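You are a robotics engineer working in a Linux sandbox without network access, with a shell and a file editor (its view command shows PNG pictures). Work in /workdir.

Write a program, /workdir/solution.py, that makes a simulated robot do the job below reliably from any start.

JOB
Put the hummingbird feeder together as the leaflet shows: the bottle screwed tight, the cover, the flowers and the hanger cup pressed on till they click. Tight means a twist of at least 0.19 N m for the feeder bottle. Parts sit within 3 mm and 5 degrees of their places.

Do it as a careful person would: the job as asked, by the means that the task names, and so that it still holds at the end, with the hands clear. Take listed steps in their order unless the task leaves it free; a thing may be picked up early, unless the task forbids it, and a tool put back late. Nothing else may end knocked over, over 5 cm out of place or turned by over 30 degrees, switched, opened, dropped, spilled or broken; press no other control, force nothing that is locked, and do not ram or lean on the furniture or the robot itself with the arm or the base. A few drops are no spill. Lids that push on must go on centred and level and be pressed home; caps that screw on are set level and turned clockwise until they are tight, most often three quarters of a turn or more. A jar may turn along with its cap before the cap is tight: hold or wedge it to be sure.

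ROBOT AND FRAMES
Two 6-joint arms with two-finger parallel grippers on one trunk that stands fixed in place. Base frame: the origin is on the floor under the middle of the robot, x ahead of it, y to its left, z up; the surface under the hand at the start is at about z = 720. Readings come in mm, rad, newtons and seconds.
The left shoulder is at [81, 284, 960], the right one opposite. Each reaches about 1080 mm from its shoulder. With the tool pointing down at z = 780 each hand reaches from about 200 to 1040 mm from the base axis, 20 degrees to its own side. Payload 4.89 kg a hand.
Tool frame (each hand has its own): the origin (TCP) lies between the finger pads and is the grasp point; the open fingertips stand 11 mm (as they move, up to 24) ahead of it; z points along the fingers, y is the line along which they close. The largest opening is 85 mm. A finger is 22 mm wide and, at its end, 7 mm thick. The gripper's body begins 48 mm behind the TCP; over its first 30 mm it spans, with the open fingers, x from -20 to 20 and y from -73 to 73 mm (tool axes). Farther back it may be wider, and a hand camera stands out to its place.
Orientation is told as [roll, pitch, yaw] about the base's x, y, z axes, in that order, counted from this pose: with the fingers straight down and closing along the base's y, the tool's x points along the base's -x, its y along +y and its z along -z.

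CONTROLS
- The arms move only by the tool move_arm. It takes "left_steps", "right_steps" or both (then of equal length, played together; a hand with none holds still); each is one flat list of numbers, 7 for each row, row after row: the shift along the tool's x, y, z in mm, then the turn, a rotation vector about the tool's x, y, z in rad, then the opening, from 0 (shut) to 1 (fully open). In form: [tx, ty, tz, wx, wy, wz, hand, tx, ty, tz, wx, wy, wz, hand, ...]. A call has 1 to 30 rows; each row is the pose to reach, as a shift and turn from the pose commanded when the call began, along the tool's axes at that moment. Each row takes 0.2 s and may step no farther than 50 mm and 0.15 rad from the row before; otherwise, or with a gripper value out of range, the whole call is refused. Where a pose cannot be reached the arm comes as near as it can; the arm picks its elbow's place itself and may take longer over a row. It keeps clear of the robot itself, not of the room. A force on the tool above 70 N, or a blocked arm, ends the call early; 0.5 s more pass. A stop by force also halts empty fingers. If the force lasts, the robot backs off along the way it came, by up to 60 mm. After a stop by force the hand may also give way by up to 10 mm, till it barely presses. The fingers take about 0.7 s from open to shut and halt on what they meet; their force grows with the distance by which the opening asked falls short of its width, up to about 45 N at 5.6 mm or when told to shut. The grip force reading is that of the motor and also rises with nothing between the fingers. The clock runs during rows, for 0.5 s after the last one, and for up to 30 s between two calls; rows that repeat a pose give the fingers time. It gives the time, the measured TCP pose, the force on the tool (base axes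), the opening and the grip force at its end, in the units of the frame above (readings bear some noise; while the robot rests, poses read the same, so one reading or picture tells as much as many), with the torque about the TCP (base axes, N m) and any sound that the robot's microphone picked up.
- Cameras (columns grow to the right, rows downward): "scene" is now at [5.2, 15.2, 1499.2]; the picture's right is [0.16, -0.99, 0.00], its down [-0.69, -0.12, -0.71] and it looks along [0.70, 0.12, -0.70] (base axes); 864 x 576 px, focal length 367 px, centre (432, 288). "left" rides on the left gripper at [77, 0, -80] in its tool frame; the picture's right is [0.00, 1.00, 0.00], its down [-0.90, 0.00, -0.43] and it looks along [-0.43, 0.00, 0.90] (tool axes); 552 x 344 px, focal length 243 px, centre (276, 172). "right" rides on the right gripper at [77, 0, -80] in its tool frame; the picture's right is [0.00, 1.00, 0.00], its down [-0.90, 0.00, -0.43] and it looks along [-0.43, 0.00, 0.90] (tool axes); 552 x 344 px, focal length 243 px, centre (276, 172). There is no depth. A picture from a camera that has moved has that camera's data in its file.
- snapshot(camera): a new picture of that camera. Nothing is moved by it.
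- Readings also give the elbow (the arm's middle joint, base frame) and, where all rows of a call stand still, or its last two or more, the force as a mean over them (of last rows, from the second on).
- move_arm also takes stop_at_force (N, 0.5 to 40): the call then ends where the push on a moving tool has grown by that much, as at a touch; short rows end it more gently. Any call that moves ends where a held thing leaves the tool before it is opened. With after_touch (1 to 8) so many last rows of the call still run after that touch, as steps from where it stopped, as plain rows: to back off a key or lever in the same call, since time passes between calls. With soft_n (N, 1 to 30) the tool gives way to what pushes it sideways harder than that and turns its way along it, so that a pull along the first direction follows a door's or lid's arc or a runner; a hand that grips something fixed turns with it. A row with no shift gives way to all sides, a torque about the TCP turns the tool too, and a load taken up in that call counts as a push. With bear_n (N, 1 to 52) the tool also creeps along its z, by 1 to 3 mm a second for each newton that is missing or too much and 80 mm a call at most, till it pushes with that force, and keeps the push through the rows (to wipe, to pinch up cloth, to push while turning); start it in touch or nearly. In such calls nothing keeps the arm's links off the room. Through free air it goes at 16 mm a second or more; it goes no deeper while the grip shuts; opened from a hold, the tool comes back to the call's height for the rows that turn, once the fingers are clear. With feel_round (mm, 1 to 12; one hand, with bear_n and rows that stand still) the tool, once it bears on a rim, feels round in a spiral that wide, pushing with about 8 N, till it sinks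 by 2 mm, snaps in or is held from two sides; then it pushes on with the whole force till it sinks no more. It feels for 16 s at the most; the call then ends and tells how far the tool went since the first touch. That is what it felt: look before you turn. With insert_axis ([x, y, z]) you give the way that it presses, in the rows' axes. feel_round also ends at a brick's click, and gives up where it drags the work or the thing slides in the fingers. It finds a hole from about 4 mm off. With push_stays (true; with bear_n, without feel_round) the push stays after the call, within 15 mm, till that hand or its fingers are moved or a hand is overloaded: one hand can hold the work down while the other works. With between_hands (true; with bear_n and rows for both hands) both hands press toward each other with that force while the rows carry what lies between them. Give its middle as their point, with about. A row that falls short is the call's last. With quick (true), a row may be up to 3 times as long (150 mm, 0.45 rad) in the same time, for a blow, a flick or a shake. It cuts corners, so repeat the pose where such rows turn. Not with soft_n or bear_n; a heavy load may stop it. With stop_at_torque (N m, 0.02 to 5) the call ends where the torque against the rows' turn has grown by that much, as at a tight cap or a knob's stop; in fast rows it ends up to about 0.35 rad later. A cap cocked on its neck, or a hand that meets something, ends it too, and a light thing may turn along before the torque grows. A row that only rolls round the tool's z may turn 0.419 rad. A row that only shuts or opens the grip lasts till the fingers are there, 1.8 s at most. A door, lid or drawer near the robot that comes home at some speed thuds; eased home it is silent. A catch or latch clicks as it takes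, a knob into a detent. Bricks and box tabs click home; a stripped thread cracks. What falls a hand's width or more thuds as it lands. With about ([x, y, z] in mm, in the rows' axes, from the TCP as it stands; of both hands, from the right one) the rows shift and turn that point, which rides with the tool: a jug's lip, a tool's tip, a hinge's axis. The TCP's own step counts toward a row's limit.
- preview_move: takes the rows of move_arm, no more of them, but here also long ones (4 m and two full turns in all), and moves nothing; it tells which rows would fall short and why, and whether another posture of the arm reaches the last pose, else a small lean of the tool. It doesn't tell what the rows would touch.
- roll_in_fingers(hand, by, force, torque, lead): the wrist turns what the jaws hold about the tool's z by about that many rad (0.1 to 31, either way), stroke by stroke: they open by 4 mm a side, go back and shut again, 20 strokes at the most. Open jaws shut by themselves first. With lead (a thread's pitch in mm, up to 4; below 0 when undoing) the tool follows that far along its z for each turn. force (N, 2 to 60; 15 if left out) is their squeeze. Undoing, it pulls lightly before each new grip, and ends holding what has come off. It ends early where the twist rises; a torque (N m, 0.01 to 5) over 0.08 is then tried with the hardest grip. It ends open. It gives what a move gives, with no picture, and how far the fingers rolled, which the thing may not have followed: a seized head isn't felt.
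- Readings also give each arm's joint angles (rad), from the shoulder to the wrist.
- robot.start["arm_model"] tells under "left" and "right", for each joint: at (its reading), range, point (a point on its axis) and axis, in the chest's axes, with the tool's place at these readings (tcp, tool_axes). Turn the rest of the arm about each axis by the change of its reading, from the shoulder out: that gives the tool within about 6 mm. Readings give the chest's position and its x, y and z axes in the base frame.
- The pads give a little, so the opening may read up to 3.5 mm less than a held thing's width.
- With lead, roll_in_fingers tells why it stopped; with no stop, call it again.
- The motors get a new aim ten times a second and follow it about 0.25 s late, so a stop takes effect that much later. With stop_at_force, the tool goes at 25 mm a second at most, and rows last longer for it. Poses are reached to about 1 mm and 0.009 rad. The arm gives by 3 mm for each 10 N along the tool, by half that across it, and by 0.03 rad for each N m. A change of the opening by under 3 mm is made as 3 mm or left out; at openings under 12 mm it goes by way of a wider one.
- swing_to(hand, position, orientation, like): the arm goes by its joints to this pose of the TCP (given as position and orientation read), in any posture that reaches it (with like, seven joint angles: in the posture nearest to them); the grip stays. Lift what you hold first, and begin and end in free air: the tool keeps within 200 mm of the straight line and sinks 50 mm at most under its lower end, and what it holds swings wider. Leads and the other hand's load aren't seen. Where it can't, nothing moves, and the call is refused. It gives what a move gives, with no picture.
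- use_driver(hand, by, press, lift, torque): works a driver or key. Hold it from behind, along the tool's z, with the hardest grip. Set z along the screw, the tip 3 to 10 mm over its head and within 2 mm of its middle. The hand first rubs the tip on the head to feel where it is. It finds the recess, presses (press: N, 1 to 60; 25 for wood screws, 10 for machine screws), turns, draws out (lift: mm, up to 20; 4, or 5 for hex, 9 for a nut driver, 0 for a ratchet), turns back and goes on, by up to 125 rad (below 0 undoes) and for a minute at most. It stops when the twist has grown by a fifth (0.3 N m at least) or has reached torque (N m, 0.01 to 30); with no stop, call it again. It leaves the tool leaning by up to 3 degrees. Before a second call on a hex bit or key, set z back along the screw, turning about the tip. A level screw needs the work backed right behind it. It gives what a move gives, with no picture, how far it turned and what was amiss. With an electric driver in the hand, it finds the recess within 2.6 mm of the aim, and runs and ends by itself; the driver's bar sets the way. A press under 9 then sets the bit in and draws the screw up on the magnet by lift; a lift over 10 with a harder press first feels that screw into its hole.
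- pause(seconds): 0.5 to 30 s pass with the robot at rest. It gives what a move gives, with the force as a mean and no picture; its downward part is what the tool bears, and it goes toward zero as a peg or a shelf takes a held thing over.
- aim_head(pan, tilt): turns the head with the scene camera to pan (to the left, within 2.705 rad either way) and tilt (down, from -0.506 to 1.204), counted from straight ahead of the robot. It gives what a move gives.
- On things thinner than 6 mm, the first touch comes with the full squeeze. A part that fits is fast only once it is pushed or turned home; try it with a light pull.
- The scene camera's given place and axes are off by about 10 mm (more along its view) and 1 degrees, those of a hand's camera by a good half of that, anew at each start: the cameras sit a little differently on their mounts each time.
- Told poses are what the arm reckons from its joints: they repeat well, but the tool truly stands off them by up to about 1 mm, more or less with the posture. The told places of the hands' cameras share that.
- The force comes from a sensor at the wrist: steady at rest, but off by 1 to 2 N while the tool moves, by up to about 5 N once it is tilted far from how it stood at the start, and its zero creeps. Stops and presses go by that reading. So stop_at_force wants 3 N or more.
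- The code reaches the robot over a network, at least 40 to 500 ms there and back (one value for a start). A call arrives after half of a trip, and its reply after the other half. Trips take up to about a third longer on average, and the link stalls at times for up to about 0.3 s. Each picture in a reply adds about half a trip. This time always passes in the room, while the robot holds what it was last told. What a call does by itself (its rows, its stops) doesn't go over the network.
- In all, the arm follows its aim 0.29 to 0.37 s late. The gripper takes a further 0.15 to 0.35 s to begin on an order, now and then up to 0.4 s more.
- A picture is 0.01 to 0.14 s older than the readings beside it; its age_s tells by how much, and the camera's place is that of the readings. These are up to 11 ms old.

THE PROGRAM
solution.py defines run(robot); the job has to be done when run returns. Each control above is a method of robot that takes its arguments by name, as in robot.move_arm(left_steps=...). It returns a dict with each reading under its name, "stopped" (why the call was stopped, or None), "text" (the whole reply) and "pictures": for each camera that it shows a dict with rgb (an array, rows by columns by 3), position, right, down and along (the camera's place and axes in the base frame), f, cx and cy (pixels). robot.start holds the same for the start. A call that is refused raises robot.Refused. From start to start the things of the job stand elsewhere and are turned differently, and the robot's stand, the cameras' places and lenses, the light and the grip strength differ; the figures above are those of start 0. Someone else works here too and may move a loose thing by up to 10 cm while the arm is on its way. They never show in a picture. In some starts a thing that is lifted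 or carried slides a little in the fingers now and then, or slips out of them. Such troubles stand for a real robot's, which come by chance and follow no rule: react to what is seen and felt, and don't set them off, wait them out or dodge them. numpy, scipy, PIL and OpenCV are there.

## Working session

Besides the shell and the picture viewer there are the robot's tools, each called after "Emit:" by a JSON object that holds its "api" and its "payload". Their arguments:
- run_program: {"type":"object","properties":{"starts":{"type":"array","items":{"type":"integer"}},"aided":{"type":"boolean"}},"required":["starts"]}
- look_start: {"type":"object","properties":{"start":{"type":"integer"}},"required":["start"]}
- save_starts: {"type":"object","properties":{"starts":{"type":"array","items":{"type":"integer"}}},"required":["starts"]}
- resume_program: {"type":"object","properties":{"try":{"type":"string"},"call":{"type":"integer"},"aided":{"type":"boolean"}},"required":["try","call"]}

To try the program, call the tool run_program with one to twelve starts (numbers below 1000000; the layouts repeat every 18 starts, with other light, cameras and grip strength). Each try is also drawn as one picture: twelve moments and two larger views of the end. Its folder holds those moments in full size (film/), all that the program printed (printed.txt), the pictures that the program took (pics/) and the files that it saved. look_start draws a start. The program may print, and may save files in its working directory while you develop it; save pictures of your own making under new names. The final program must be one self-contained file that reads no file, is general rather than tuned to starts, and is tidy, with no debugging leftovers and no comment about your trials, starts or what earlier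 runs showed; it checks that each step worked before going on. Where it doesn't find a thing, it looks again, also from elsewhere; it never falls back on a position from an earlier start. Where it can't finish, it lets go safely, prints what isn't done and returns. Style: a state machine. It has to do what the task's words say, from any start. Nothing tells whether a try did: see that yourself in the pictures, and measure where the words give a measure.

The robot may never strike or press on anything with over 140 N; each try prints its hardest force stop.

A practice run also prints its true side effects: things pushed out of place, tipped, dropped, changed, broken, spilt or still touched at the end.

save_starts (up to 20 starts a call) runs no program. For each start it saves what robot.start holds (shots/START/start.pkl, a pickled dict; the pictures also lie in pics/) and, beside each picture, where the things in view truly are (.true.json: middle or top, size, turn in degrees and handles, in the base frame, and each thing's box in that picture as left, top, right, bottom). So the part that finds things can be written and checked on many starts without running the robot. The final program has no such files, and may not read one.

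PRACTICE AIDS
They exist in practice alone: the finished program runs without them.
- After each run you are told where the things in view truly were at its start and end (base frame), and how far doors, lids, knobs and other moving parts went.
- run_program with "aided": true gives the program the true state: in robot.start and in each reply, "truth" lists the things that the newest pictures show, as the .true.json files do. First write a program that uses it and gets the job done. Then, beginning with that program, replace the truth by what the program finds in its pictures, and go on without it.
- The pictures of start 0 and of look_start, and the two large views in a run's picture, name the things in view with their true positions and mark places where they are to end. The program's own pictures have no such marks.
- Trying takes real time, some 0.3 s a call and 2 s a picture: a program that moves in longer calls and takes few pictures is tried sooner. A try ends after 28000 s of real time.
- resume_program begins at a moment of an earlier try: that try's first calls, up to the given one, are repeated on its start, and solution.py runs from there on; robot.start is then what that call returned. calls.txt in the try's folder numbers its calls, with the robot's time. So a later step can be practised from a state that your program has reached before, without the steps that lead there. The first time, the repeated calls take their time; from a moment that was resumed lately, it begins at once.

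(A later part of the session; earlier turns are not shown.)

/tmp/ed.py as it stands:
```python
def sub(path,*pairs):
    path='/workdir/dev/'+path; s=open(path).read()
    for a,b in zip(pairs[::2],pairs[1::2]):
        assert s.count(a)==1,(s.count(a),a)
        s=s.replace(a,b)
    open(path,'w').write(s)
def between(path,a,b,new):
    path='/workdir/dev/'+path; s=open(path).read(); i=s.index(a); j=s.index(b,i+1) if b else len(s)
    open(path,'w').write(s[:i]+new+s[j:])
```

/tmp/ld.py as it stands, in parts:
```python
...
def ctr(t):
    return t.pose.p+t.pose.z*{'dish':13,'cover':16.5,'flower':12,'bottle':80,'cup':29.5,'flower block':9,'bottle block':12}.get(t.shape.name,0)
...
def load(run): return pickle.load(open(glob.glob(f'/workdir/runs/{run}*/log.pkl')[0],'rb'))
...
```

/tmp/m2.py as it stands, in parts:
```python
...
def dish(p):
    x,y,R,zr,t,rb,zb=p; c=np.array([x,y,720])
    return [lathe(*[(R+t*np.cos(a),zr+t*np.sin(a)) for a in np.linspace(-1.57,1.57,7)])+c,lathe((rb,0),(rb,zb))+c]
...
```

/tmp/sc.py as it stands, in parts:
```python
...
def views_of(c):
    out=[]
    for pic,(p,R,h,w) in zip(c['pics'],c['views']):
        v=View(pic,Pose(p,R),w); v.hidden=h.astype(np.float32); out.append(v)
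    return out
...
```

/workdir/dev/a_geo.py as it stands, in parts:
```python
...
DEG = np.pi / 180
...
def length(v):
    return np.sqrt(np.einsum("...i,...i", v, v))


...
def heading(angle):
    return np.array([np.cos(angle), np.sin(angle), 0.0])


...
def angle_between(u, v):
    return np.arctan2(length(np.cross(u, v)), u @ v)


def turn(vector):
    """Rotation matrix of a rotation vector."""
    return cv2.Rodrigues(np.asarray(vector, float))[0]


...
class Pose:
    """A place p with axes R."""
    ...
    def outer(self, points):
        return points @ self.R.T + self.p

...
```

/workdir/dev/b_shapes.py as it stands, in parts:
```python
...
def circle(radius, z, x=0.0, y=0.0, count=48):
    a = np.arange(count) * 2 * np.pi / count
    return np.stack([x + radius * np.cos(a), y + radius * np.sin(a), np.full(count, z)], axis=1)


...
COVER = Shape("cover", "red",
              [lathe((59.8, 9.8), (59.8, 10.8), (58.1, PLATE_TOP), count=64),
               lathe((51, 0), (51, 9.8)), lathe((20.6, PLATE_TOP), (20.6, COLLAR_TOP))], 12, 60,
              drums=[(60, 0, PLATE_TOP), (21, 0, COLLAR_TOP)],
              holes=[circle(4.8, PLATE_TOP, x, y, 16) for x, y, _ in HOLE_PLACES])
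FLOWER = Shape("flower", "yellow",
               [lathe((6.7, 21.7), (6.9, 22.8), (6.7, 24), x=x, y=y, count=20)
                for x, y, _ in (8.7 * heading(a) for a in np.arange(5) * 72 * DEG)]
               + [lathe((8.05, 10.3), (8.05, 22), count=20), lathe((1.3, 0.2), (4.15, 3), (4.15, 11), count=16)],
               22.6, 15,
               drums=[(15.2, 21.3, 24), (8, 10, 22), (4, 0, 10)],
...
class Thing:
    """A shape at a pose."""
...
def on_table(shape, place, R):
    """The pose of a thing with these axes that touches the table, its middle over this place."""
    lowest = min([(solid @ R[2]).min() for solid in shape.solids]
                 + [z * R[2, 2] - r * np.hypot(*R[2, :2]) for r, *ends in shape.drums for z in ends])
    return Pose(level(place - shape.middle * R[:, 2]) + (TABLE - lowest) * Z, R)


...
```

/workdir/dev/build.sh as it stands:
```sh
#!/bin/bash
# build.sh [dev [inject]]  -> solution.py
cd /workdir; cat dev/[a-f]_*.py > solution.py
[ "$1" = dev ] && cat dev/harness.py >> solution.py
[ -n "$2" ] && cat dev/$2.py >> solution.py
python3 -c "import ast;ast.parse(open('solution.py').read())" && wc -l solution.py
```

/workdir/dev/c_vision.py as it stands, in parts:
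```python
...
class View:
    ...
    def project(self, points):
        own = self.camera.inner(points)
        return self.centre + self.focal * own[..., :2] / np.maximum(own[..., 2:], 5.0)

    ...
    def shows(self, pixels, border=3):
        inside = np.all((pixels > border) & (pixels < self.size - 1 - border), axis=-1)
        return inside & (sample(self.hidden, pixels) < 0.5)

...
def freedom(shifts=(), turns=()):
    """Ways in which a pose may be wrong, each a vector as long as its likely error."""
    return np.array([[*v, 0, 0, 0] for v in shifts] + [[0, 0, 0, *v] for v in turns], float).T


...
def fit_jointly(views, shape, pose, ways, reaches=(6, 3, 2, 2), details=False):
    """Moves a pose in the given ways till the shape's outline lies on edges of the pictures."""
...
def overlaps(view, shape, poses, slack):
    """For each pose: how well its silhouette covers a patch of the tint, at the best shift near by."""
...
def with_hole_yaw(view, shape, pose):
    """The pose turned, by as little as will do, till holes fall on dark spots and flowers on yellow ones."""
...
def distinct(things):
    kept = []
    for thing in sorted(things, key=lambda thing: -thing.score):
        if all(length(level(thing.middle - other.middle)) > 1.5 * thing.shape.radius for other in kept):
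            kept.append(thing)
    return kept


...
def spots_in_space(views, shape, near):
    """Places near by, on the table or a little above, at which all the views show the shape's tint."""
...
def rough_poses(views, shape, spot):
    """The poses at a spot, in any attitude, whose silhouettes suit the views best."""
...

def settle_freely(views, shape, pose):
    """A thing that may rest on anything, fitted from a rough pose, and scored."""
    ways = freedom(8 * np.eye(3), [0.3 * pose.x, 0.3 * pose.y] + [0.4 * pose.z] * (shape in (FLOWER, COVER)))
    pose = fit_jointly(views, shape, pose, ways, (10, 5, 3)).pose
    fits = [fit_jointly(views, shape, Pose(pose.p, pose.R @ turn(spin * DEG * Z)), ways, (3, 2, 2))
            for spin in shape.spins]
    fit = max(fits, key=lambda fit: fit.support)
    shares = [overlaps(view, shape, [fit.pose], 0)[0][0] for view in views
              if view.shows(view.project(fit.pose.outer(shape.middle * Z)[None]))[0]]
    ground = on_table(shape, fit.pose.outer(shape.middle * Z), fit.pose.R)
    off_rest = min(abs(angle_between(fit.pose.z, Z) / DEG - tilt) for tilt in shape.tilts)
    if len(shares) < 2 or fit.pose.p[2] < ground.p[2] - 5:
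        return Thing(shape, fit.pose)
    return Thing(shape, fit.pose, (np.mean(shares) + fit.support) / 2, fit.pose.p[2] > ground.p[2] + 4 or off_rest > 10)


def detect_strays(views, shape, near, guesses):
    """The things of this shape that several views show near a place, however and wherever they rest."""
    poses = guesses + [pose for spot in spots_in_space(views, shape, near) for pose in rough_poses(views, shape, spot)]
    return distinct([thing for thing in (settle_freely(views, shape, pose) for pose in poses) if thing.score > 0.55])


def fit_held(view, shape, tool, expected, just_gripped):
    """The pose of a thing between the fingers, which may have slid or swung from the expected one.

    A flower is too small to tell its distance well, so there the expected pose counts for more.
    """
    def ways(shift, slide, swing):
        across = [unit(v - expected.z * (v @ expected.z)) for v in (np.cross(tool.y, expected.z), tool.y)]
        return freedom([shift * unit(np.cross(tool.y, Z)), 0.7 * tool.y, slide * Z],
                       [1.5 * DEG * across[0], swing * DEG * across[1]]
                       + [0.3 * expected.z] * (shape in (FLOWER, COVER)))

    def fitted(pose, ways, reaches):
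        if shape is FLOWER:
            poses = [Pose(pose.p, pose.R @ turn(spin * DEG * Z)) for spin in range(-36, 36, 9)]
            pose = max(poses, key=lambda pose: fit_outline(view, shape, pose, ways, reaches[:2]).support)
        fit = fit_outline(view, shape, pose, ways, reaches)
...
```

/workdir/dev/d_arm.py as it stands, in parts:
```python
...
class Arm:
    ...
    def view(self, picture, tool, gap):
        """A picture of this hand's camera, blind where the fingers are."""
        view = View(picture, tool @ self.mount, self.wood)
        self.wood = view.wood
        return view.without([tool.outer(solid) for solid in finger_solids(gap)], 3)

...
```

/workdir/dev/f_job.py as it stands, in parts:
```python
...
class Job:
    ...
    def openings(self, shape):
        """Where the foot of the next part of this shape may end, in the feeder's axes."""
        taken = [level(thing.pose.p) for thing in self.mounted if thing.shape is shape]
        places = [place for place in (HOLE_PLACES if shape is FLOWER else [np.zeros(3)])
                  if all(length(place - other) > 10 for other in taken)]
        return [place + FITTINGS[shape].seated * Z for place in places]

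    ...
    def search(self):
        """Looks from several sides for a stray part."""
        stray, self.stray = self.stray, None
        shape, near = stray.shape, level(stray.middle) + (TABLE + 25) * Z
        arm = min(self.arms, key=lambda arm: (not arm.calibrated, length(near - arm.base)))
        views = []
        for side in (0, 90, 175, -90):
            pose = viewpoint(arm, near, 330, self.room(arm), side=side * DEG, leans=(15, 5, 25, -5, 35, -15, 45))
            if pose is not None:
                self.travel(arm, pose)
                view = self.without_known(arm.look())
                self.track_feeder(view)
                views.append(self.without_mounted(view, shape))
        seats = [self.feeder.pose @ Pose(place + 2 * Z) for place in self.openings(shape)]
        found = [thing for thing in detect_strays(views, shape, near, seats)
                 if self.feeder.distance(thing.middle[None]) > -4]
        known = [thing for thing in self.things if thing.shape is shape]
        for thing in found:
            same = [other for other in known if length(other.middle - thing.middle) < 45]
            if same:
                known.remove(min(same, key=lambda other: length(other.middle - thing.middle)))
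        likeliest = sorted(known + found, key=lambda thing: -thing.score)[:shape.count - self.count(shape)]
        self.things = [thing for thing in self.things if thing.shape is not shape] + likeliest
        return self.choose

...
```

```bash
cd /workdir; cat dev/b_shapes.py; cat dev/e_plan.py
```

```text
# -------------------------------------------------------------------------------------- shapes

def circle(radius, z, x=0.0, y=0.0, count=48):
    a = np.arange(count) * 2 * np.pi / count
    return np.stack([x + radius * np.cos(a), y + radius * np.sin(a), np.full(count, z)], axis=1)


def lathe(*profile, **where):
    """Convex solid of revolution through (radius, z) pairs."""
    return np.vstack([circle(r, z, **where) for r, z in profile])


def corners(xs, ys, zs):
    return np.array(list(product(xs, ys, zs)), float)


@dataclass(eq=False)
class Shape:
    """A kind of thing, in its own axes: z is its axis, and z = 0 its foot."""
    name: str
    tint: str                                   # which colour map shows it
    solids: list                                # convex point sets that give its outline
    middle: float                               # z of the point that it is located by
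    radius: float                               # half its width
    drums: list = field(default_factory=list)   # (radius, z0, z1): the room it takes
    boxes: list = field(default_factory=list)   # (pose, half sizes): the room it takes
    tilts: tuple = (0,)                         # degrees: the tilts at which it rests on the table,
    yaws: tuple = tuple(range(0, 360, 15))      # where its axis may point when it lies,
    spins: tuple = (0,)                         # and the turns about its axis that look different
    holes: list = field(default_factory=list)   # rims of dark holes
    rings: list = field(default_factory=list)   # thin parts whose outer edge shows from near by
    flowers: list = field(default_factory=list)     # poses of flowers that sit on it
    count: int = 1


HOLE_PLACES = [41.0 * heading(a) for a in np.arange(4) * 90 * DEG]
PLATE_TOP, COLLAR_TOP, BOTTLE_TOP = 12.6, 33.0, 160.0
COVER_SEAT, FLOWER_SEAT, BOTTLE_START, BOTTLE_SEAT, CUP_SEAT = 19.3, 22.0, 43.0, 31.0, 181.0
RING_RADIUS, RING_Z = 79.8, 18.5

DISH = Shape("dish", "red", [lathe((55, 0), (57.3, 3.5), (58.2, 26), count=64)], 13, 57,
             drums=[(58, 0, 26), (83, 15, 21)],
             rings=[lathe(*((RING_RADIUS + 2.4 * np.cos(a), RING_Z + 2.4 * np.sin(a)) for a in (-1, -0.5, 0, 0.5, 1)),
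                          count=64)])
COVER = Shape("cover", "red",
              [lathe((59.8, 9.8), (59.8, 10.8), (58.1, PLATE_TOP), count=64),
               lathe((51, 0), (51, 9.8)), lathe((20.6, PLATE_TOP), (20.6, COLLAR_TOP))], 12, 60,
              drums=[(60, 0, PLATE_TOP), (21, 0, COLLAR_TOP)],
              holes=[circle(4.8, PLATE_TOP, x, y, 16) for x, y, _ in HOLE_PLACES])
FLOWER = Shape("flower", "yellow",
               [lathe((6.7, 21.7), (6.9, 22.8), (6.7, 24), x=x, y=y, count=20)
                for x, y, _ in (8.7 * heading(a) for a in np.arange(5) * 72 * DEG)]
               + [lathe((8.05, 10.3), (8.05, 22), count=20), lathe((1.3, 0.2), (4.15, 3), (4.15, 11), count=16)],
               22.6, 15,
               drums=[(15.2, 21.3, 24), (8, 10, 22), (4, 0, 10)],
               tilts=(0, 62.5, 180), spins=(0, 18, 36, 54), count=4)
BOTTLE = Shape("bottle", "clear",
               [lathe((13.6, 0.3), (13.6, 27)), lathe((13.6, 26), (27.9, 46.7), (27.9, 135.5), (20, 147.8)),
                lathe((9, 146), (9, BOTTLE_TOP), count=24)], 80, 28,
               drums=[(28, 38, 148), (20, 25, 38), (13.5, 0, 25), (9, 148, BOTTLE_TOP)],
               tilts=(90,))
CUP = Shape("cup", "red", [lathe((13.8, 0), (13.8, 15)), lathe((13.8, 11.5), (23.8, 15), (23.8, 34))], 24.5, 24,
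            drums=[(24, 14.5, 34), (14, 0, 14.5), (11, 34, 51), (4, 51, 59)], tilts=(92, 0, 56, 128))
RACK = Shape("flower block", "dark", [corners((-100, 100), (-25, 25), (0, 18))], 18, 100,
             boxes=[(Pose(9 * Z), (100, 25, 9))],
             holes=[circle(5, 18, x, 0, 16) for x in (-75, -25, 25, 75)])
BLOCK = Shape("bottle block", "dark", [corners((-35, 35), (-35, 35), (0, 24))], 24, 35,
              boxes=[(Pose(12 * Z), (35, 35, 12))], holes=[circle(15, 24, count=32)])
LEAFLET = Shape("leaflet", "white", [corners([0], np.linspace(-210, 210, 8), np.linspace(0, 306, 8))], 153, 120,
                boxes=[(Pose((90, 0, 123)), (90, 210, 183))], tilts=(30,),
                yaws=tuple(np.arange(-45, 46, 7.5)))
OPEN_PADS = Shape("open pads", "black",
                  [np.vstack([corners((-11, 11), ys, [-27])]
                             + [corners(np.array([-1, 1]) * (5.2 + 5.8 * np.cos(a)), ys, [5.4 + 5.8 * np.sin(a)])
                                for a in np.arange(4) * 30 * DEG]) for ys in ((-49.4, -42.9), (42.9, 49.4))], 0, 50)
LOOSE = (COVER, CUP, BOTTLE, FLOWER, RACK, BLOCK)


@dataclass(eq=False)
class Thing:
    """A shape at a pose."""
    shape: Shape
    pose: Pose
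    score: float = 0.0
    propped: bool = False       # it rests on something other than the bare table

    @property
    def middle(self):
        return self.pose.p + self.shape.middle * self.pose.z

    @property
    def tilt(self):
        return angle_between(self.pose.z, Z)

    def distance(self, points):
        """How far each point lies outside the thing (below zero: inside)."""
        own = self.pose.inner(points)
        radial = np.hypot(own[:, 0], own[:, 1])
        excess = [np.stack([radial - r, np.abs(own[:, 2] - (z0 + z1) / 2) - (z1 - z0) / 2], axis=1)
                  for r, z0, z1 in self.shape.drums]
        excess += [np.abs(pose.inner(own)) - half for pose, half in self.shape.boxes]
        return np.min([length(np.maximum(e, 0)) + np.minimum(e.max(axis=1), 0) for e in excess], axis=0)


def feeder_shape(mounted):
    """The dish with the cover and the flowers that are on it."""
    if not mounted:
        return DISH
    flowers = [thing.pose for thing in mounted if thing.shape is FLOWER]
    return replace(DISH, solids=DISH.solids + [solid + COVER_SEAT * Z for solid in COVER.solids[::2]],
                   holes=[rim + COVER_SEAT * Z for rim, place in zip(COVER.holes, HOLE_PLACES)
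                          if all(length(level(flower.p) - place) > 10 for flower in flowers)], flowers=flowers)


def on_table(shape, place, R):
    """The pose of a thing with these axes that touches the table, its middle over this place."""
    lowest = min([(solid @ R[2]).min() for solid in shape.solids]
                 + [z * R[2, 2] - r * np.hypot(*R[2, :2]) for r, *ends in shape.drums for z in ends])
    return Pose(level(place - shape.middle * R[:, 2]) + (TABLE - lowest) * Z, R)


def resting(shape, place, tilt=0.0, yaw=0.0, spin=0.0):
    """The same, with the axes given in degrees."""
    return on_table(shape, place, turn(yaw * DEG * Z) @ turn(tilt * DEG * Y) @ turn(spin * DEG * Z))


def fingertip(gap):
    """How far the fingertips stand ahead of the TCP."""
    return 24.1 - 13.6 * (max(gap - 8.0, 0.0) / 77) ** 2.15


def finger_solids(gap):
    """Pads and links of both fingers, in the tool's axes."""
    tip, half = fingertip(gap), gap / 2
    solids = []
    for side in (-1, 1):
        pad = corners((-11, 11), (half, half + 7), (tip - 38, tip))
        back = np.vstack([corners((-8, 8), (half + 7, half + 9), (tip - 6,)),
                          corners((-14, 14), (half + 1, half + 20), (tip - 44,))])
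        link = np.vstack([corners((-20, 20), (half - 1, half + 28), (tip - 42,)),
                          corners((-20, 20), (8, 30 + gap / 2), (-62,))])
        solids += [solid * (1, side, 1) for solid in (pad, back, link)]
    return solids


# ------------------------------------------------------------------------------------ planning

CARRY_FLOOR = TABLE + 64        # nothing that lies on the table stands this high
WORK_PLACE = np.array([660.0, 60.0, TABLE])
OUT_OF_REACH = -999.0
FRONT_MARGIN = 640.0            # nearer to the robot than this, what slips out may roll off the table
BACK_WALL, SIDE_LIMITS = 1230.0, (-760.0, 800.0)
# For lying parts: the slant between tool and axis in degrees, and grips as (z on the axis, width, bites).
LYING_GRIPS = {BOTTLE: (45, [(z, 55, (19, 11)) for z in (112, 128, 90, 65)] + [(13, 27, (9, 4))]),
               CUP: (46, [(24.5, 48, (15, 9))]),
               FLOWER: (27, [(22.6, 30, (6,))])}


class Room:
    """What an arm has to keep clear of."""

    def __init__(self, things, balls):
        self.things, self.balls = things, balls

    def clearance(self, balls):
        """How far these balls keep from the table, the things and the other arm."""
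        centres, radii = balls[:, :3], balls[:, 3]
        low, high = (centres - radii[:, None]).min(axis=0), (centres + radii[:, None]).max(axis=0)
        if high[0] > BACK_WALL or low[1] < SIDE_LIMITS[0] or high[1] > SIDE_LIMITS[1]:
            return OUT_OF_REACH
        gaps = [40.0, 3 * (low[2] - TABLE)]
        for thing in self.things:
            near = length(centres - thing.middle) - radii < 40 + 1.5 * max(thing.shape.radius, 1.6 * thing.shape.middle)
            if near.any():
                margin = 6 if thing.shape is LEAFLET else 0
                gaps.append((thing.distance(centres[near]) - radii[near]).min() - margin)
        apart = length(centres[:, None] - self.balls[None, :, :3]) - radii[:, None] - self.balls[None, :, 3]
        return min(*gaps, apart.min(initial=99.0) - 10)

    def along(self, arm, poses, gap, load=None):
        """The least clearance at these poses; far below zero if one is out of reach."""
        postures = [arm.solve(pose) for pose in poses]
        if any(joints is None for joints in postures):
            return OUT_OF_REACH
        return min(self.clearance(arm.balls(joints, gap, load)) for joints in postures)


def raised(arm, pose, z):
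    """The pose lifted to this height, and drawn in as far as the arm's reach asks."""
    pose = pose.shifted(max(0.0, z - pose.p[2]) * Z)
    inward = unit(level(arm.base - pose.p))
    return next((near for near in (pose.shifted(d * inward) for d in range(0, 200, 10))
                 if arm.solve(near) is not None), pose)


def swing(arm, start, goal, straight):
    """From one pose to another, the tool turning as it does when the joints move evenly."""
    ends = [arm.joints if arm.solve(start) is None else arm.solve(start), arm.solve(goal)]
    if ends[1] is None:
        return None
    count = int(max(length(goal.p - start.p) / 40, np.abs(ends[1] - ends[0])[3:].max() / 0.13)) + 1
    while True:
        shares = np.arange(1, count + 1) / count
        path = [arm.chain(ends[0] + share * (ends[1] - ends[0]))[0] for share in shares]
        if straight:
            path = [Pose(start.p + share * (goal.p - start.p), pose.R) for share, pose in zip(shares, path)]
        if all(length(b.p - a.p) < 45 and a.angle_to(b) < 0.135 for a, b in zip([start] + path, path)):
            return path
        count += 1 + count // 8


def route(arm, start, goal, room):
    """The lowest path that stays clear: up, across and down. None if there is none."""
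    gap = max(arm.gap, arm.opening)
    at_ends = [room.along(arm, [pose], gap, arm.load) for pose in (start, goal)]
    far = length(level(goal.p - start.p)) > 25 or start.angle_to(goal) > 0.3
    least = 18 if far else np.clip(min(at_ends) - 3, -5, 18)
    for rise, straight in product((0, 20, 45, 75, 110, 160, 220, 300), (True, False)):
        height = (min if rise == 0 else max)(start.p[2], goal.p[2]) + max(rise - 20, 0)
        up, down = raised(arm, start, height), raised(arm, goal, height)
        across = swing(arm, up, down, straight)
        if across is None or room.along(arm, across, gap, arm.load) < least:
            continue
        lowest = min((balls[:, 2] - balls[:, 3]).min()
                     for balls in (arm.balls(arm.solve(pose), gap, arm.load) for pose in across))
        legs = [line(start, up, 20), line(down, goal, 20)]
        if (lowest > CARRY_FLOOR or not far) and all(
                room.along(arm, leg, gap, arm.load) > min(10, end - 3) for leg, end in zip(legs, at_ends)):
            return line(start, up) + [up] + across + [down] + line(down, goal)
    return None


def way(arm, goal, room):
    """A route from where the arm is, with a detour to one side if need be."""
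    start = arm.pose
    if goal is None or arm.solve(goal) is None:
        raise Setback(f"the {arm.name} arm can't get there")
    path = route(arm, start, goal, room)
    for end, aside in product((start, goal), (130 * arm.side * Y, -130 * X, -130 * arm.side * Y)):
        via = end.shifted(aside + 30 * Z)
        if path is None and room.along(arm, [via], max(arm.gap, arm.opening), arm.load) > 20:
            legs = route(arm, start, via, room), route(arm, via, goal, room)
            path = legs[0] + legs[1] if all(legs) else None
    if path is None:
        raise Setback(f"no clear way for the {arm.name} arm")
    return path


def viewpoint(arm, target, distance, room, roll=0.0, side=0.0, leans=(0, 10, 20, 30, 40, 50)):
    """A pose from which the hand camera sees the target above the fingers, or None."""
    outward = bearing(target - arm.base) + side
    for lean, aside in product(leans, (0, 30, -30, 60, -60)):
        R = turn((outward + aside * DEG) * Z) @ turn(-lean * DEG * Y) @ turn(roll * Z) @ DOWN
        pose = Pose(target - R @ arm.mount.outer(distance * unit(np.array([0, -0.17, 1.0]))), R)
        if room.along(arm, [pose], max(arm.gap, arm.opening), arm.load) > 25:
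            return pose
    return None


@dataclass
class Grasp:
    """The tool's pose on a part, with the finger gaps on it and on the way to it."""
    pose: Pose
    width: float
    opening: float
    cost: float
    direct: bool        # the part can be fitted from this grasp, without laying it down anew

    @property
    def standoff(self):
        away = Z - self.pose.z
        return self.pose.shifted(away * 78 / away[2])

    def spans(self, gap):
        """Whether fingers that have shut to this gap hold what they were meant to."""
        return gap > SHUT_GAP and abs(gap - self.width) < min(8, 0.6 * self.width + 1)


def pinch(point, closing, approach, lean, width, bite):
    """The tool's pose with its fingertips so far past the point, leaning about the closing line."""
    z = turn(lean * DEG * closing) @ approach
    return Pose(point - (fingertip(width) - bite) * z, axes_from(z, np.cross(closing, z)))


def standing_grasps(thing):
    """Grasps from above, all round the thing and at several leans."""
    shape, foot = thing.shape, thing.pose.p
    for k in range(24):
        closing = heading(k * 15 * DEG + (bearing(thing.pose.x) if shape is DISH else 0))
        for lean in (0, 10, -10, 20, -20, 30, -30, 40, -40, 50, -50):
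            sine, cosine, cost = abs(np.sin(lean * DEG)), np.cos(lean * DEG), abs(lean) / 3
            if shape is DISH and k % 4 == 2 and abs(lean) <= 40:
                for side in (-1, 1):
                    point = foot + side * 56 * closing + 22 * Z
                    yield Grasp(pinch(point, closing, -Z, lean, 3.6, 8.5), 3.6, 19, cost, True)
            elif shape is COVER and abs(lean) <= 40:
                point = foot + (PLATE_TOP + 2 + 10 * cosine + 11 * sine) * thing.pose.z
                yield Grasp(pinch(point, closing, -Z, lean, 41, 10), 41, 62, cost, True)
            elif shape is CUP:
                yield Grasp(pinch(thing.middle, closing, -Z, lean, 48, 12), 48, 68, cost, True)
            elif shape is BOTTLE and abs(lean) == 40:
                pose = pinch(foot + 112 * thing.pose.z, closing, -Z, lean, 55, 19)
                yield Grasp(pose, 55, 72, 0, pose.x[2] < 0)
            elif shape is FLOWER and thing.pose.z[2] > 0:
                pose = pinch(thing.middle, closing, -Z, lean, 30, min(8.5, (10.3 - 9 * sine) / cosine))
                edge_on = 30 * max(0.0, -0.2 - pose.x[2])       # from the low side, the camera can't tell its distance
                yield Grasp(pose.shifted(2 * np.sign(pose.x[2].round(3)) * pose.x), 30, 46, cost + edge_on,
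                            abs(lean) < 50)


def lying_grasps(thing):
    """Grasps across the axis. The first grip is direct where the tool slants from the top, its camera below."""
    shape, axis = thing.shape, thing.pose.z
    slant, grips = LYING_GRIPS[shape]
    across, best_lean = unit(np.cross(Z, axis)), thing.tilt / DEG - slant
    leans = [lean for lean in (best_lean + 7, best_lean, best_lean - 7, 15, 0, -20, -35) if abs(lean) < 60]
    for (place, width, bites), roll, lean, side in product(grips, range(-50, 51, 10), leans, (1, -1)):
        rolled = turn(roll * DEG * axis)
        for bite in bites:
            pose = pinch(thing.pose.p + place * axis, side * rolled @ across, -rolled @ Z, side * lean, width, bite)
            direct = abs(lean - best_lean) < 8 and place == grips[0][0] and pose.x @ axis < 0
            cost = abs(lean - best_lean) / 2 if direct else abs(lean) / 8 + abs(place - shape.middle) / 10
            yield Grasp(pose, width, width + 16, cost + abs(roll) / 3 + (bites[0] - bite) / 2, direct)
    if shape is FLOWER:
        for roll, side in product(range(-40, 41, 20), (1, -1)):
            outward = turn(roll * DEG * axis) @ np.cross(axis, across)
            pose = pinch(thing.middle + 9.5 * outward, side * axis, -outward, 0, 2.7, 0)
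            yield Grasp(pose, 2.7, 14, 10 + abs(roll) / 5, False)


def shank_grasps(thing):
    """Grasps of a head-down flower by its body or its stem, with the corners of the pads."""
    axis = thing.pose.z
    for roll, slant, side in product(np.arange(24) * 15 * DEG, np.array([40, 55, 70, 85]) * DEG, (1, -1)):
        radial = thing.pose.R @ heading(roll)
        approach, closing = np.cos(slant) * axis + np.sin(slant) * radial, side * np.cross(axis, radial)
        for place, width, bite in ((14.5, 16, 4), (4.5, 8, 3)) if approach[2] < -0.5 else ():
            point = thing.pose.p + place * axis - (10.5 - bite) * np.cross(approach, side * closing)
            cost = angle_between(approach, -Z) / DEG / 4 + 16 - width
            yield Grasp(pinch(point, closing, approach, 0, width, bite), width, width + 13, cost, False)


def grasps_of(thing):
    lying = thing.shape in LYING_GRIPS and 0.3 < thing.tilt < 2.8
    yield from lying_grasps(thing) if lying else standing_grasps(thing)
    if thing.shape is FLOWER and thing.tilt > 1.5:
        yield from shank_grasps(thing)


def best_grasp(arm, thing, room, follow_up, turning=0.0):
    """The cheapest grasp that the arm can make, or None. follow_up(grasp) is the cost of what comes after."""
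    candidates = []
    for grasp in grasps_of(thing):
        joints = arm.solve(grasp.pose)
        if joints is not None:
            grasp.cost += arm.strain(joints) + 25 * (not grasp.direct) + turning * arm.pose.angle_to(grasp.pose)
            candidates.append(grasp)
    best, tries, least = None, 0, 1.0 if thing.propped else 2.5
    for grasp in sorted(candidates, key=lambda grasp: grasp.cost):
        limit = best.cost if best else np.inf
        if grasp.cost > limit - 2 or (best and tries > (12 if best.direct else 30)):
            break
        clear = room.along(arm, [grasp.pose], grasp.opening)
        if clear > least:
            clear = min(clear, room.along(arm, [grasp.pose], grasp.width),
                        room.along(arm, [grasp.pose.toward(grasp.standoff, k) for k in (0.2, 0.5, 1)], grasp.opening))
        if clear > least and grasp.cost + 60 / clear < limit:
            tries += 1
            grasp.cost += 60 / clear + follow_up(grasp)
            if grasp.cost < limit:
                best = grasp
    return best


def upright_poses(pose, foot, yaws):
    """A thing stood upright on this point by the shortest turn, then turned about its axis."""
    R = turn_onto(pose.z, Z) @ pose.R
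    return [Pose(foot, turn((yaw - bearing(R[:, 0])) * Z) @ R) for yaw in yaws]


def lying_poses(arm, load, place):
    """Poses in which a held thing can be left at this place, handy for the next grasp."""
    shape, axis = load.shape, load.pose.z
    tilts = {BOTTLE: (90,), CUP: (90,), FLOWER: (62, 90)}.get(shape, (0,))
    if shape is FLOWER and axis[2] < -0.93:
        tilts = (0,)
    poses = []
    for tilt, aside, drop in product(np.array(tilts) * DEG, np.arange(-75, 76, 25) * DEG, (0, 3, 6)):
        up = np.cos(tilt) * axis + np.sin(tilt) * unit(axis * axis[2] - Z)
        R = turn_onto(up, Z) @ load.pose.R
        R = turn((bearing(arm.base - place) + aside - bearing(R[:, 2] if tilt else R[:, 0])) * Z) @ R
        poses.append(on_table(shape, place, R).shifted(drop * Z))
    return poses


def best_placing(arm, load, poses, room, gap, extra_cost=lambda tool: 0.0):
    """The cost and the best of these poses of a held thing; an endless cost if none will do."""
    best, options = (np.inf, None), []
    for pose in poses:
        tool = pose @ load.pose.inverse()
        joints = arm.solve(tool)
        if joints is not None and tool.z[2] < -0.5 and arm.solve(tool.shifted(45 * Z)) is not None:
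            options.append((arm.strain(joints) + extra_cost(tool) + pose.p[2] - poses[0].p[2], joints, pose))
    for cost, joints, pose in sorted(options, key=lambda option: option[0]):
        if cost < best[0] - 0.2:
            clear = room.clearance(arm.balls(joints, gap))
            if clear > 0.7 and cost + 12 / clear < best[0]:
                best = cost + 12 / clear, pose
    return best


def place_worth(places, things, near, radius):
    """How good places are for something of this radius: roomy, near, in reach, off the edge. -inf if taken."""
    distances = [thing.distance(places + 15 * Z) for thing in things] + [np.full(len(places), 999.0)]
    room = np.min(distances, axis=0) - radius
    worth = np.minimum(room, 35) - 0.15 * length(places - near) - 0.5 * np.maximum(places[:, 0] - 740, 0)
    worth -= 0.25 * np.maximum(FRONT_MARGIN - places[:, 0], 0)
    return np.where(room > 8, worth, -np.inf)


def free_places(things, near, radius):
    """A few places on the table round which this radius is free, well apart and the best first."""
    places = corners(np.arange(540, 821, 20), np.arange(-260, 461, 20), [TABLE])
    worth = place_worth(places, things, near, radius)
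    chosen = []
    while len(chosen) < 3 and worth.max() > -np.inf:
        chosen.append(places[np.argmax(worth)])
        worth[length(places - chosen[-1]) < 70] = -np.inf
    return chosen


def is_good_place(place, things):
    """Whether the dish stands about as well where it is as it would anywhere else."""
    best = free_places(things, WORK_PLACE, 90)[:1]
    worth = place_worth(np.array([place] + best), things, WORK_PLACE, 90)
    return worth[0] >= worth[-1] - 10
```

```bash
cd /workdir; cat > /tmp/e1.py <<'EOF'
exec(open('/tmp/ed.py').read())
between('c_vision.py','def settle_freely(','def fit_held(','''def settle_freely(views, shape, pose):
    """A thing that may rest on anything, fitted from a rough pose, and scored.

    The cover is as red as the dish that it may lie on, so it is scored by its edges and holes alone.
    """
    ways = freedom(8 * np.eye(3), [0.3 * pose.x, 0.3 * pose.y] + [0.4 * pose.z] * (shape in (FLOWER, COVER)))
    pose = fit_jointly(views, shape, pose, ways, (10, 5, 3)).pose
    if shape is COVER:
        fits = [fit_jointly(views, shape, with_hole_yaw(view, shape, pose), ways, (6, 3, 2), True) for view in views]
    else:
        fits = [fit_jointly(views, shape, Pose(pose.p, pose.R @ turn(spin * DEG * Z)), ways, (3, 2, 2))
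                for spin in shape.spins]
    fit = max(fits, key=lambda fit: fit.support)
    shares = [overlaps(view, shape, [fit.pose], 0)[0][0] for view in views
              if view.shows(view.project(fit.pose.outer(shape.middle * Z)[None]))[0]]
    ground = on_table(shape, fit.pose.outer(shape.middle * Z), fit.pose.R)
    off_rest = min(abs(angle_between(fit.pose.z, Z) / DEG - tilt) for tilt in shape.tilts)
    if len(shares) < 2 or fit.pose.p[2] < ground.p[2] - 5:
        return Thing(shape, fit.pose)
    score = fit.support if shape is COVER else (np.mean(shares) + fit.support) / 2
    return Thing(shape, fit.pose, score, fit.pose.p[2] > ground.p[2] + 4 or off_rest > 10)


def askew_on(dish):
    """Rough poses of a cover that lies off centre on the dish, or leans on its ring."""
    return [Pose(dish.p + off * outward + z * Z, turn(tilt * DEG * np.cross(Z, outward)))
            for outward in (heading(k * 45 * DEG) for k in range(8)) for off, z, tilt in ((25, 25, -6), (85, 14, 17))]


def detect_strays(views, shape, near, guesses):
    """The things of this shape that several views show near a place, however and wherever they rest."""
    poses = guesses + [pose for spot in spots_in_space(views, shape, near) for pose in rough_poses(views, shape, spot)
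                       if shape is not COVER or pose.z[2] > 0.7]
    return distinct([thing for thing in (settle_freely(views, shape, pose) for pose in poses) if thing.score > 0.55])


''')
sub('f_job.py','''        seats = [self.feeder.pose @ Pose(place + 2 * Z) for place in self.openings(shape)]
        found = [thing for thing in detect_strays(views, shape, near, seats)
''','''        guesses = [self.feeder.pose @ Pose(place + 2 * Z) for place in self.openings(shape)]
        guesses += askew_on(self.feeder.pose) if shape is COVER else []
        found = [thing for thing in detect_strays(views, shape, near, guesses)
''')
EOF
python3 /tmp/e1.py
cat > /tmp/sc3.py <<'EOF'
import os; os.environ['OMP_NUM_THREADS']='1'; os.environ['OPENBLAS_NUM_THREADS']='1'
__name__='x'; exec(open('/tmp/sc.py').read())
C=pickle.load(open('/tmp/cases.pkl','rb'))
for c in C:
    if c['shape']!='cover': continue
    views=views_of(c); D=Pose(*c['dish']); t0=time.time()
    g=[Pose(*g) for g in c['guesses']]+askew_on(D)
    F=detect_strays(views,COVER,c['near'],g)
    print(c['name'],c['truth'][0][1] if c['truth'] else '-',[f"s{t.score:.2f} e{length(ctr(t)-c['truth'][0][0]) if c['truth'] else 999:.1f} t{t.tilt/DEG:.0f} p{int(t.propped)}" for t in F],f'{time.time()-t0:.0f}s',flush=True)
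EOF
python3 /tmp/sc3.py
```

```text
023_start37#29 0 ['s0.93 e1.0 t0 p0'] 2s
024_start37#46 17 ['s0.79 e1.0 t16 p1'] 4s
024_start39#33 19 ['s0.78 e0.6 t19 p1'] 4s
024_start41#33 0 ['s0.90 e0.8 t0 p1'] 3s
025_start42#33 16 ['s0.79 e0.8 t16 p1'] 5s
025_start45#33 8 ['s0.69 e0.7 t8 p1'] 6s
025_start47#33 0 ['s0.81 e0.5 t0 p1'] 4s
025_start51#33 6 ['s0.74 e0.3 t6 p1'] 4s
027_start71#29 0 ['s0.88 e0.8 t1 p0'] 4s
030_start3014#31 0 ['s0.88 e0.2 t0 p0'] 5s
044_start3037#31 0 [] 5s
053_start3024#31 0 ['s0.87 e0.4 t0 p0'] 3s
054_start3031#31 17 ['s0.76 e0.6 t17 p1'] 4s
054_start3032#33 17 ['s0.68 e1.6 t17 p1'] 4s
054_start3034#33 10 ['s0.66 e0.9 t9 p1'] 3s
054_start3035#33 - [] 3s
```

```bash
cd /workdir; cat > /tmp/sc4.py <<'EOF'
import os; os.environ['OMP_NUM_THREADS']='1'; os.environ['OPENBLAS_NUM_THREADS']='1'
__name__='x'; exec(open('/tmp/sc.py').read())
C=pickle.load(open('/tmp/cases.pkl','rb'))
for c in C:
    if c['name']!='044_start3037#31': continue
    views=views_of(c); print(c['truth'],c['near'],c['dish'][0])
    r=[]
    for v in views:
        im=v.rgb.astype('u1').copy(); x,y=v.project(np.array(c['truth'][0][0])).astype(int); cv2.circle(im,(int(x),int(y)),4,(0,255,255),1); r.append(im)
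    cv2.imwrite('/tmp/o.png',np.vstack([np.hstack(r[:2]),np.hstack(r[2:4])])[...,::-1])
    print(spots_in_space(views,COVER,c['near']))
EOF
python3 /tmp/sc4.py
```

```text
[((689.0, 301.0, 736.0), 0, 88.0)] [663.32949561 282.16011804 745.        ] [620.75054929 144.82484024 720.        ]
[array([628.32949561, 172.16011804, 758.        ]), array([718.32949561, 322.16011804, 743.        ])]
```

View /tmp/o.png

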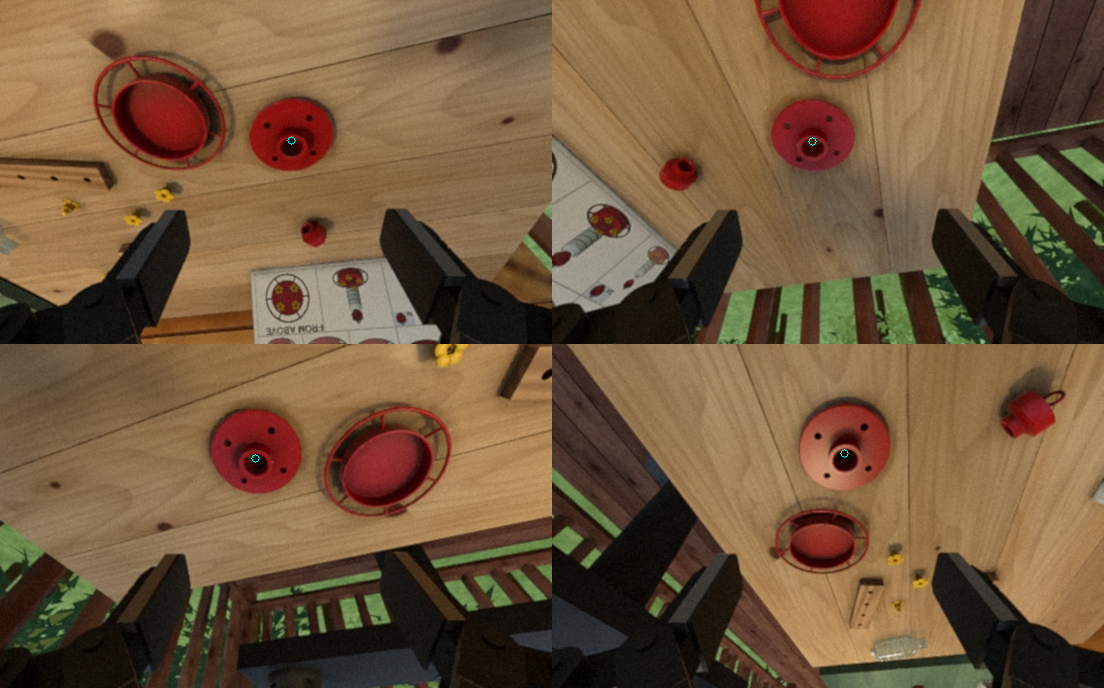

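```bash
cd /workdir; dev/build.sh dev inject
```

```text
2235 solution.py
```

Emit:
{"api": "run_program", "payload": {"starts": [3031,3034,3043,3044], "aided": true}}

```text
start 3031: the program ran to its end; ended at 2002 s after 743 calls; force stops 0; side effects: none; picture: runs/055_start3031/film.png
truly, at the start (base frame, mm): feeder dish middle [715.0, 197.0, 733.0], turned 88.0 degrees; feeder cover middle [737.0, 383.0, 736.0], turned 30.0 degrees; feeder flower middle [864.0, 276.0, 732.0], turned 54.0 degrees; feeder flower middle [786.0, 57.0, 732.0], turned 145.0 degrees; feeder flower middle [672.0, -41.0, 729.0], turned -28.0 degrees; feeder flower middle [796.0, -141.0, 732.0], turned -63.0 degrees; feeder bottle middle [958.0, 153.0, 748.0], turned -63.0 degrees; hanger cup middle [701.0, 607.0, 744.0], turned -135.0 degrees; flower block middle [716.0, -45.0, 729.0], turned -93.0 degrees; bottle block middle [860.0, 30.0, 732.0], turned -90.0 degrees
truly, at the end (base frame, mm): feeder dish middle [717.0, 195.0, 733.0], turned 90.0 degrees; feeder cover middle [717.0, 195.0, 756.0], turned 29.0 degrees; feeder flower middle [688.0, 187.0, 760.0], turned 28.0 degrees; feeder flower middle [756.0, 184.0, 754.0], turned 151.0 degrees; feeder flower middle [728.0, 234.0, 754.0], turned -23.0 degrees; feeder flower middle [706.0, 155.0, 754.0], turned 144.0 degrees; feeder bottle middle [958.0, 153.0, 748.0], turned -63.0 degrees; hanger cup middle [701.0, 607.0, 744.0], turned -135.0 degrees
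mount: INJECTED drop of the cover
the cover is pressed home
mount: INJECTED drop of the flower
the flower is pressed home
mount: INJECTED drop of the flower
pick: the flower is not between the fingers
the flower is pressed home
mount: INJECTED drop of the flower
the flower is pressed home
choose: no hand can take the flower
choose: no hand can take the flower
choose: no hand can take the flower
choose: no hand can take the flower
choose: no hand can take the flower
pick: the flower is not between the fingers
choose: no hand can take the flower
choose: no hand can take the flower
not done: 1 flowers are not in; the bottle is not screwed tight; the hanger cup is not on

start 3034: the program ran to its end; ended at 2054 s after 818 calls; force stops 0; side effects: hf moat on the floor; picture: runs/055_start3034/film.png
truly, at the start (base frame, mm): feeder dish middle [807.0, 234.0, 733.0], turned -168.0 degrees; feeder cover middle [627.0, 523.0, 736.0], turned -162.0 degrees; feeder flower middle [805.0, 21.0, 732.0], turned 83.0 degrees; feeder flower middle [650.0, -203.0, 732.0], turned -35.0 degrees; feeder flower middle [889.0, -174.0, 732.0], turned 147.0 degrees; feeder flower middle [650.0, -19.0, 732.0], turned 138.0 degrees; feeder bottle middle [736.0, -269.0, 749.0], turned -158.0 degrees; hanger cup middle [624.0, 274.0, 744.0], turned -100.0 degrees; flower block middle [725.0, -115.0, 729.0], turned -90.0 degrees; leaflet middle [1046.0, 349.0, 853.0], turned -96.0 degrees; bottle block middle [860.0, -70.0, 732.0], turned -90.0 degrees
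truly, at the end (base frame, mm): feeder dish middle [680.0, 117.0, 733.0], turned 178.0 degrees; feeder cover middle [680.0, 117.0, 756.0], turned 178.0 degrees; feeder flower middle [708.0, 87.0, 754.0], turned 62.0 degrees; feeder flower middle [650.0, 89.0, 754.0], turned -22.0 degrees; feeder flower middle [711.0, 145.0, 754.0], turned -55.0 degrees; feeder flower middle [653.0, 147.0, 754.0], turned 89.0 degrees; feeder bottle middle [680.0, 117.0, 831.0], turned -166.0 degrees
mount: INJECTED drop of the cover
the cover is pressed home
mount: INJECTED drop of the flower
the flower is pressed home
the flower is pressed home
mount: INJECTED drop of the flower
the flower is pressed home
mount: INJECTED drop of the flower
the flower is pressed home
mount: INJECTED drop of the bottle
the bottle is in the collar
the bottle took 3.0 turns and 0.35 N m; it stands +0.8 mm off its seat
choose: no cup is to be seen
choose: no cup is to be seen
choose: no cup is to be seen
choose: no cup is to be seen
choose: no cup is to be seen
choose: no cup is to be seen
choose: no cup is to be seen
choose: no cup is to be seen
not done: the hanger cup is not on

start 3043: the program ran to its end; ended at 2056 s after 829 calls; force stops 0; side effects: none; picture: runs/055_start3043/film.png
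truly, at the start (base frame, mm): feeder dish middle [723.0, 312.0, 733.0], turned -47.0 degrees; feeder cover middle [956.0, 282.0, 736.0], turned 78.0 degrees; feeder flower middle [657.0, 18.0, 732.0], turned 119.0 degrees; feeder flower middle [852.0, -332.0, 732.0], turned 161.0 degrees; feeder flower middle [703.0, -181.0, 732.0], turned 139.0 degrees; feeder flower middle [926.0, -310.0, 732.0], turned -144.0 degrees; feeder bottle middle [957.0, 37.0, 748.0], turned -23.0 degrees; hanger cup middle [891.0, 513.0, 744.0], turned 153.0 degrees; flower block middle [825.0, -165.0, 729.0], turned -90.0 degrees
truly, at the end (base frame, mm): feeder dish middle [660.0, 157.0, 733.0], turned -60.0 degrees; feeder cover middle [660.0, 157.0, 756.0], turned 119.0 degrees; feeder flower middle [699.0, 146.0, 754.0], turned 123.0 degrees; feeder flower middle [649.0, 118.0, 754.0], turned 156.0 degrees; feeder flower middle [620.0, 168.0, 754.0], turned 119.0 degrees; feeder flower middle [671.0, 197.0, 754.0], turned -93.0 degrees; feeder bottle middle [623.0, 137.0, 831.0], turned -107.0 degrees; hanger cup middle [891.0, 513.0, 744.0], turned 153.0 degrees
mount: the cover has slipped out of the fingers
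mount: the cover has slipped out of the fingers
mount: INJECTED drop of the cover
the cover is pressed home
mount: INJECTED drop of the flower
the flower is pressed home
mount: INJECTED drop of the flower
the flower is pressed home
mount: INJECTED drop of the flower
the flower is pressed home
the flower is pressed home
mount: INJECTED drop of the bottle
choose: no bottle is to be seen
approach: the bottle is not where it was
choose: no bottle is to be seen
choose: no bottle is to be seen
approach: the bottle is not where it was
choose: no bottle is to be seen
approach: the bottle is not where it was
not done: the bottle is not screwed tight; the hanger cup is not on

start 3044: the program ran to its end; ended at 1504 s after 592 calls; force stops 0; side effects: none; picture: runs/055_start3044/film.png
truly, at the start (base frame, mm): feeder dish middle [791.0, 122.0, 733.0], turned -118.0 degrees; feeder cover middle [582.0, 233.0, 736.0], turned 150.0 degrees; feeder flower middle [627.0, 14.0, 732.0], turned -56.0 degrees; feeder flower middle [912.0, -231.0, 732.0], turned -18.0 degrees; feeder flower middle [763.0, -250.0, 732.0], turned -86.0 degrees; feeder flower middle [613.0, -238.0, 732.0], turned -41.0 degrees; feeder bottle middle [833.0, -338.0, 748.0], turned 65.0 degrees; hanger cup middle [796.0, 435.0, 744.0], turned -42.0 degrees; flower block middle [675.0, -165.0, 729.0], turned -90.0 degrees; leaflet middle [1039.0, 242.0, 853.0], turned -93.0 degrees; bottle block middle [810.0, -120.0, 732.0], turned -90.0 degrees
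truly, at the end (base frame, mm): feeder dish middle [612.0, -35.0, 742.0], turned -151.0 degrees; feeder cover middle [608.0, -33.0, 765.0], turned 148.0 degrees; feeder flower middle [680.0, 252.0, 728.0], turned -126.0 degrees; feeder flower middle [912.0, -231.0, 732.0], turned -18.0 degrees; feeder flower middle [763.0, -250.0, 732.0], turned -86.0 degrees; feeder flower middle [736.0, 128.0, 729.0], turned 23.0 degrees; feeder bottle middle [833.0, -338.0, 748.0], turned 65.0 degrees; hanger cup middle [796.0, 435.0, 744.0], turned -42.0 degrees
mount: INJECTED drop of the cover
the cover is pressed home
mount: INJECTED drop of the flower
mount: the feeder is not where it was
mount: the feeder is not where it was
mount: the feeder is not where it was
mount: the feeder is not where it was
mount: the feeder is not where it was
mount: the feeder is not where it was
mount: the feeder is not where it was
not done: 4 flowers are not in; the bottle is not screwed tight; the hanger cup is not on
```

```bash
cd /workdir; cat /tmp/tr; /tmp/tr 055_start3044 0 260 | cut -c1-220 | head -150
```

```text
#!/bin/bash
# tr RUN [from-regex]: condensed trace
grep -hv "^[0-9]* t[0-9.]* move_arm [a-z]* n[0-9]* {} .*gap[0-9.]*  $" /workdir/runs/$1*/trace.txt | sed -e 's/stopped in row/STOP/; s/(\(left\|right\) hand): the force on the tool changed[a-z ,.]*//; s/move_arm //; s/stop_at_force/saf/; s/^   # //; s/dish with cover/base/; s/  */ /g' | sed -n "${2:-1},${3:-\$}p" | cut -c1-170sed: -e expression #1, char 6: invalid usage of line address 0
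```

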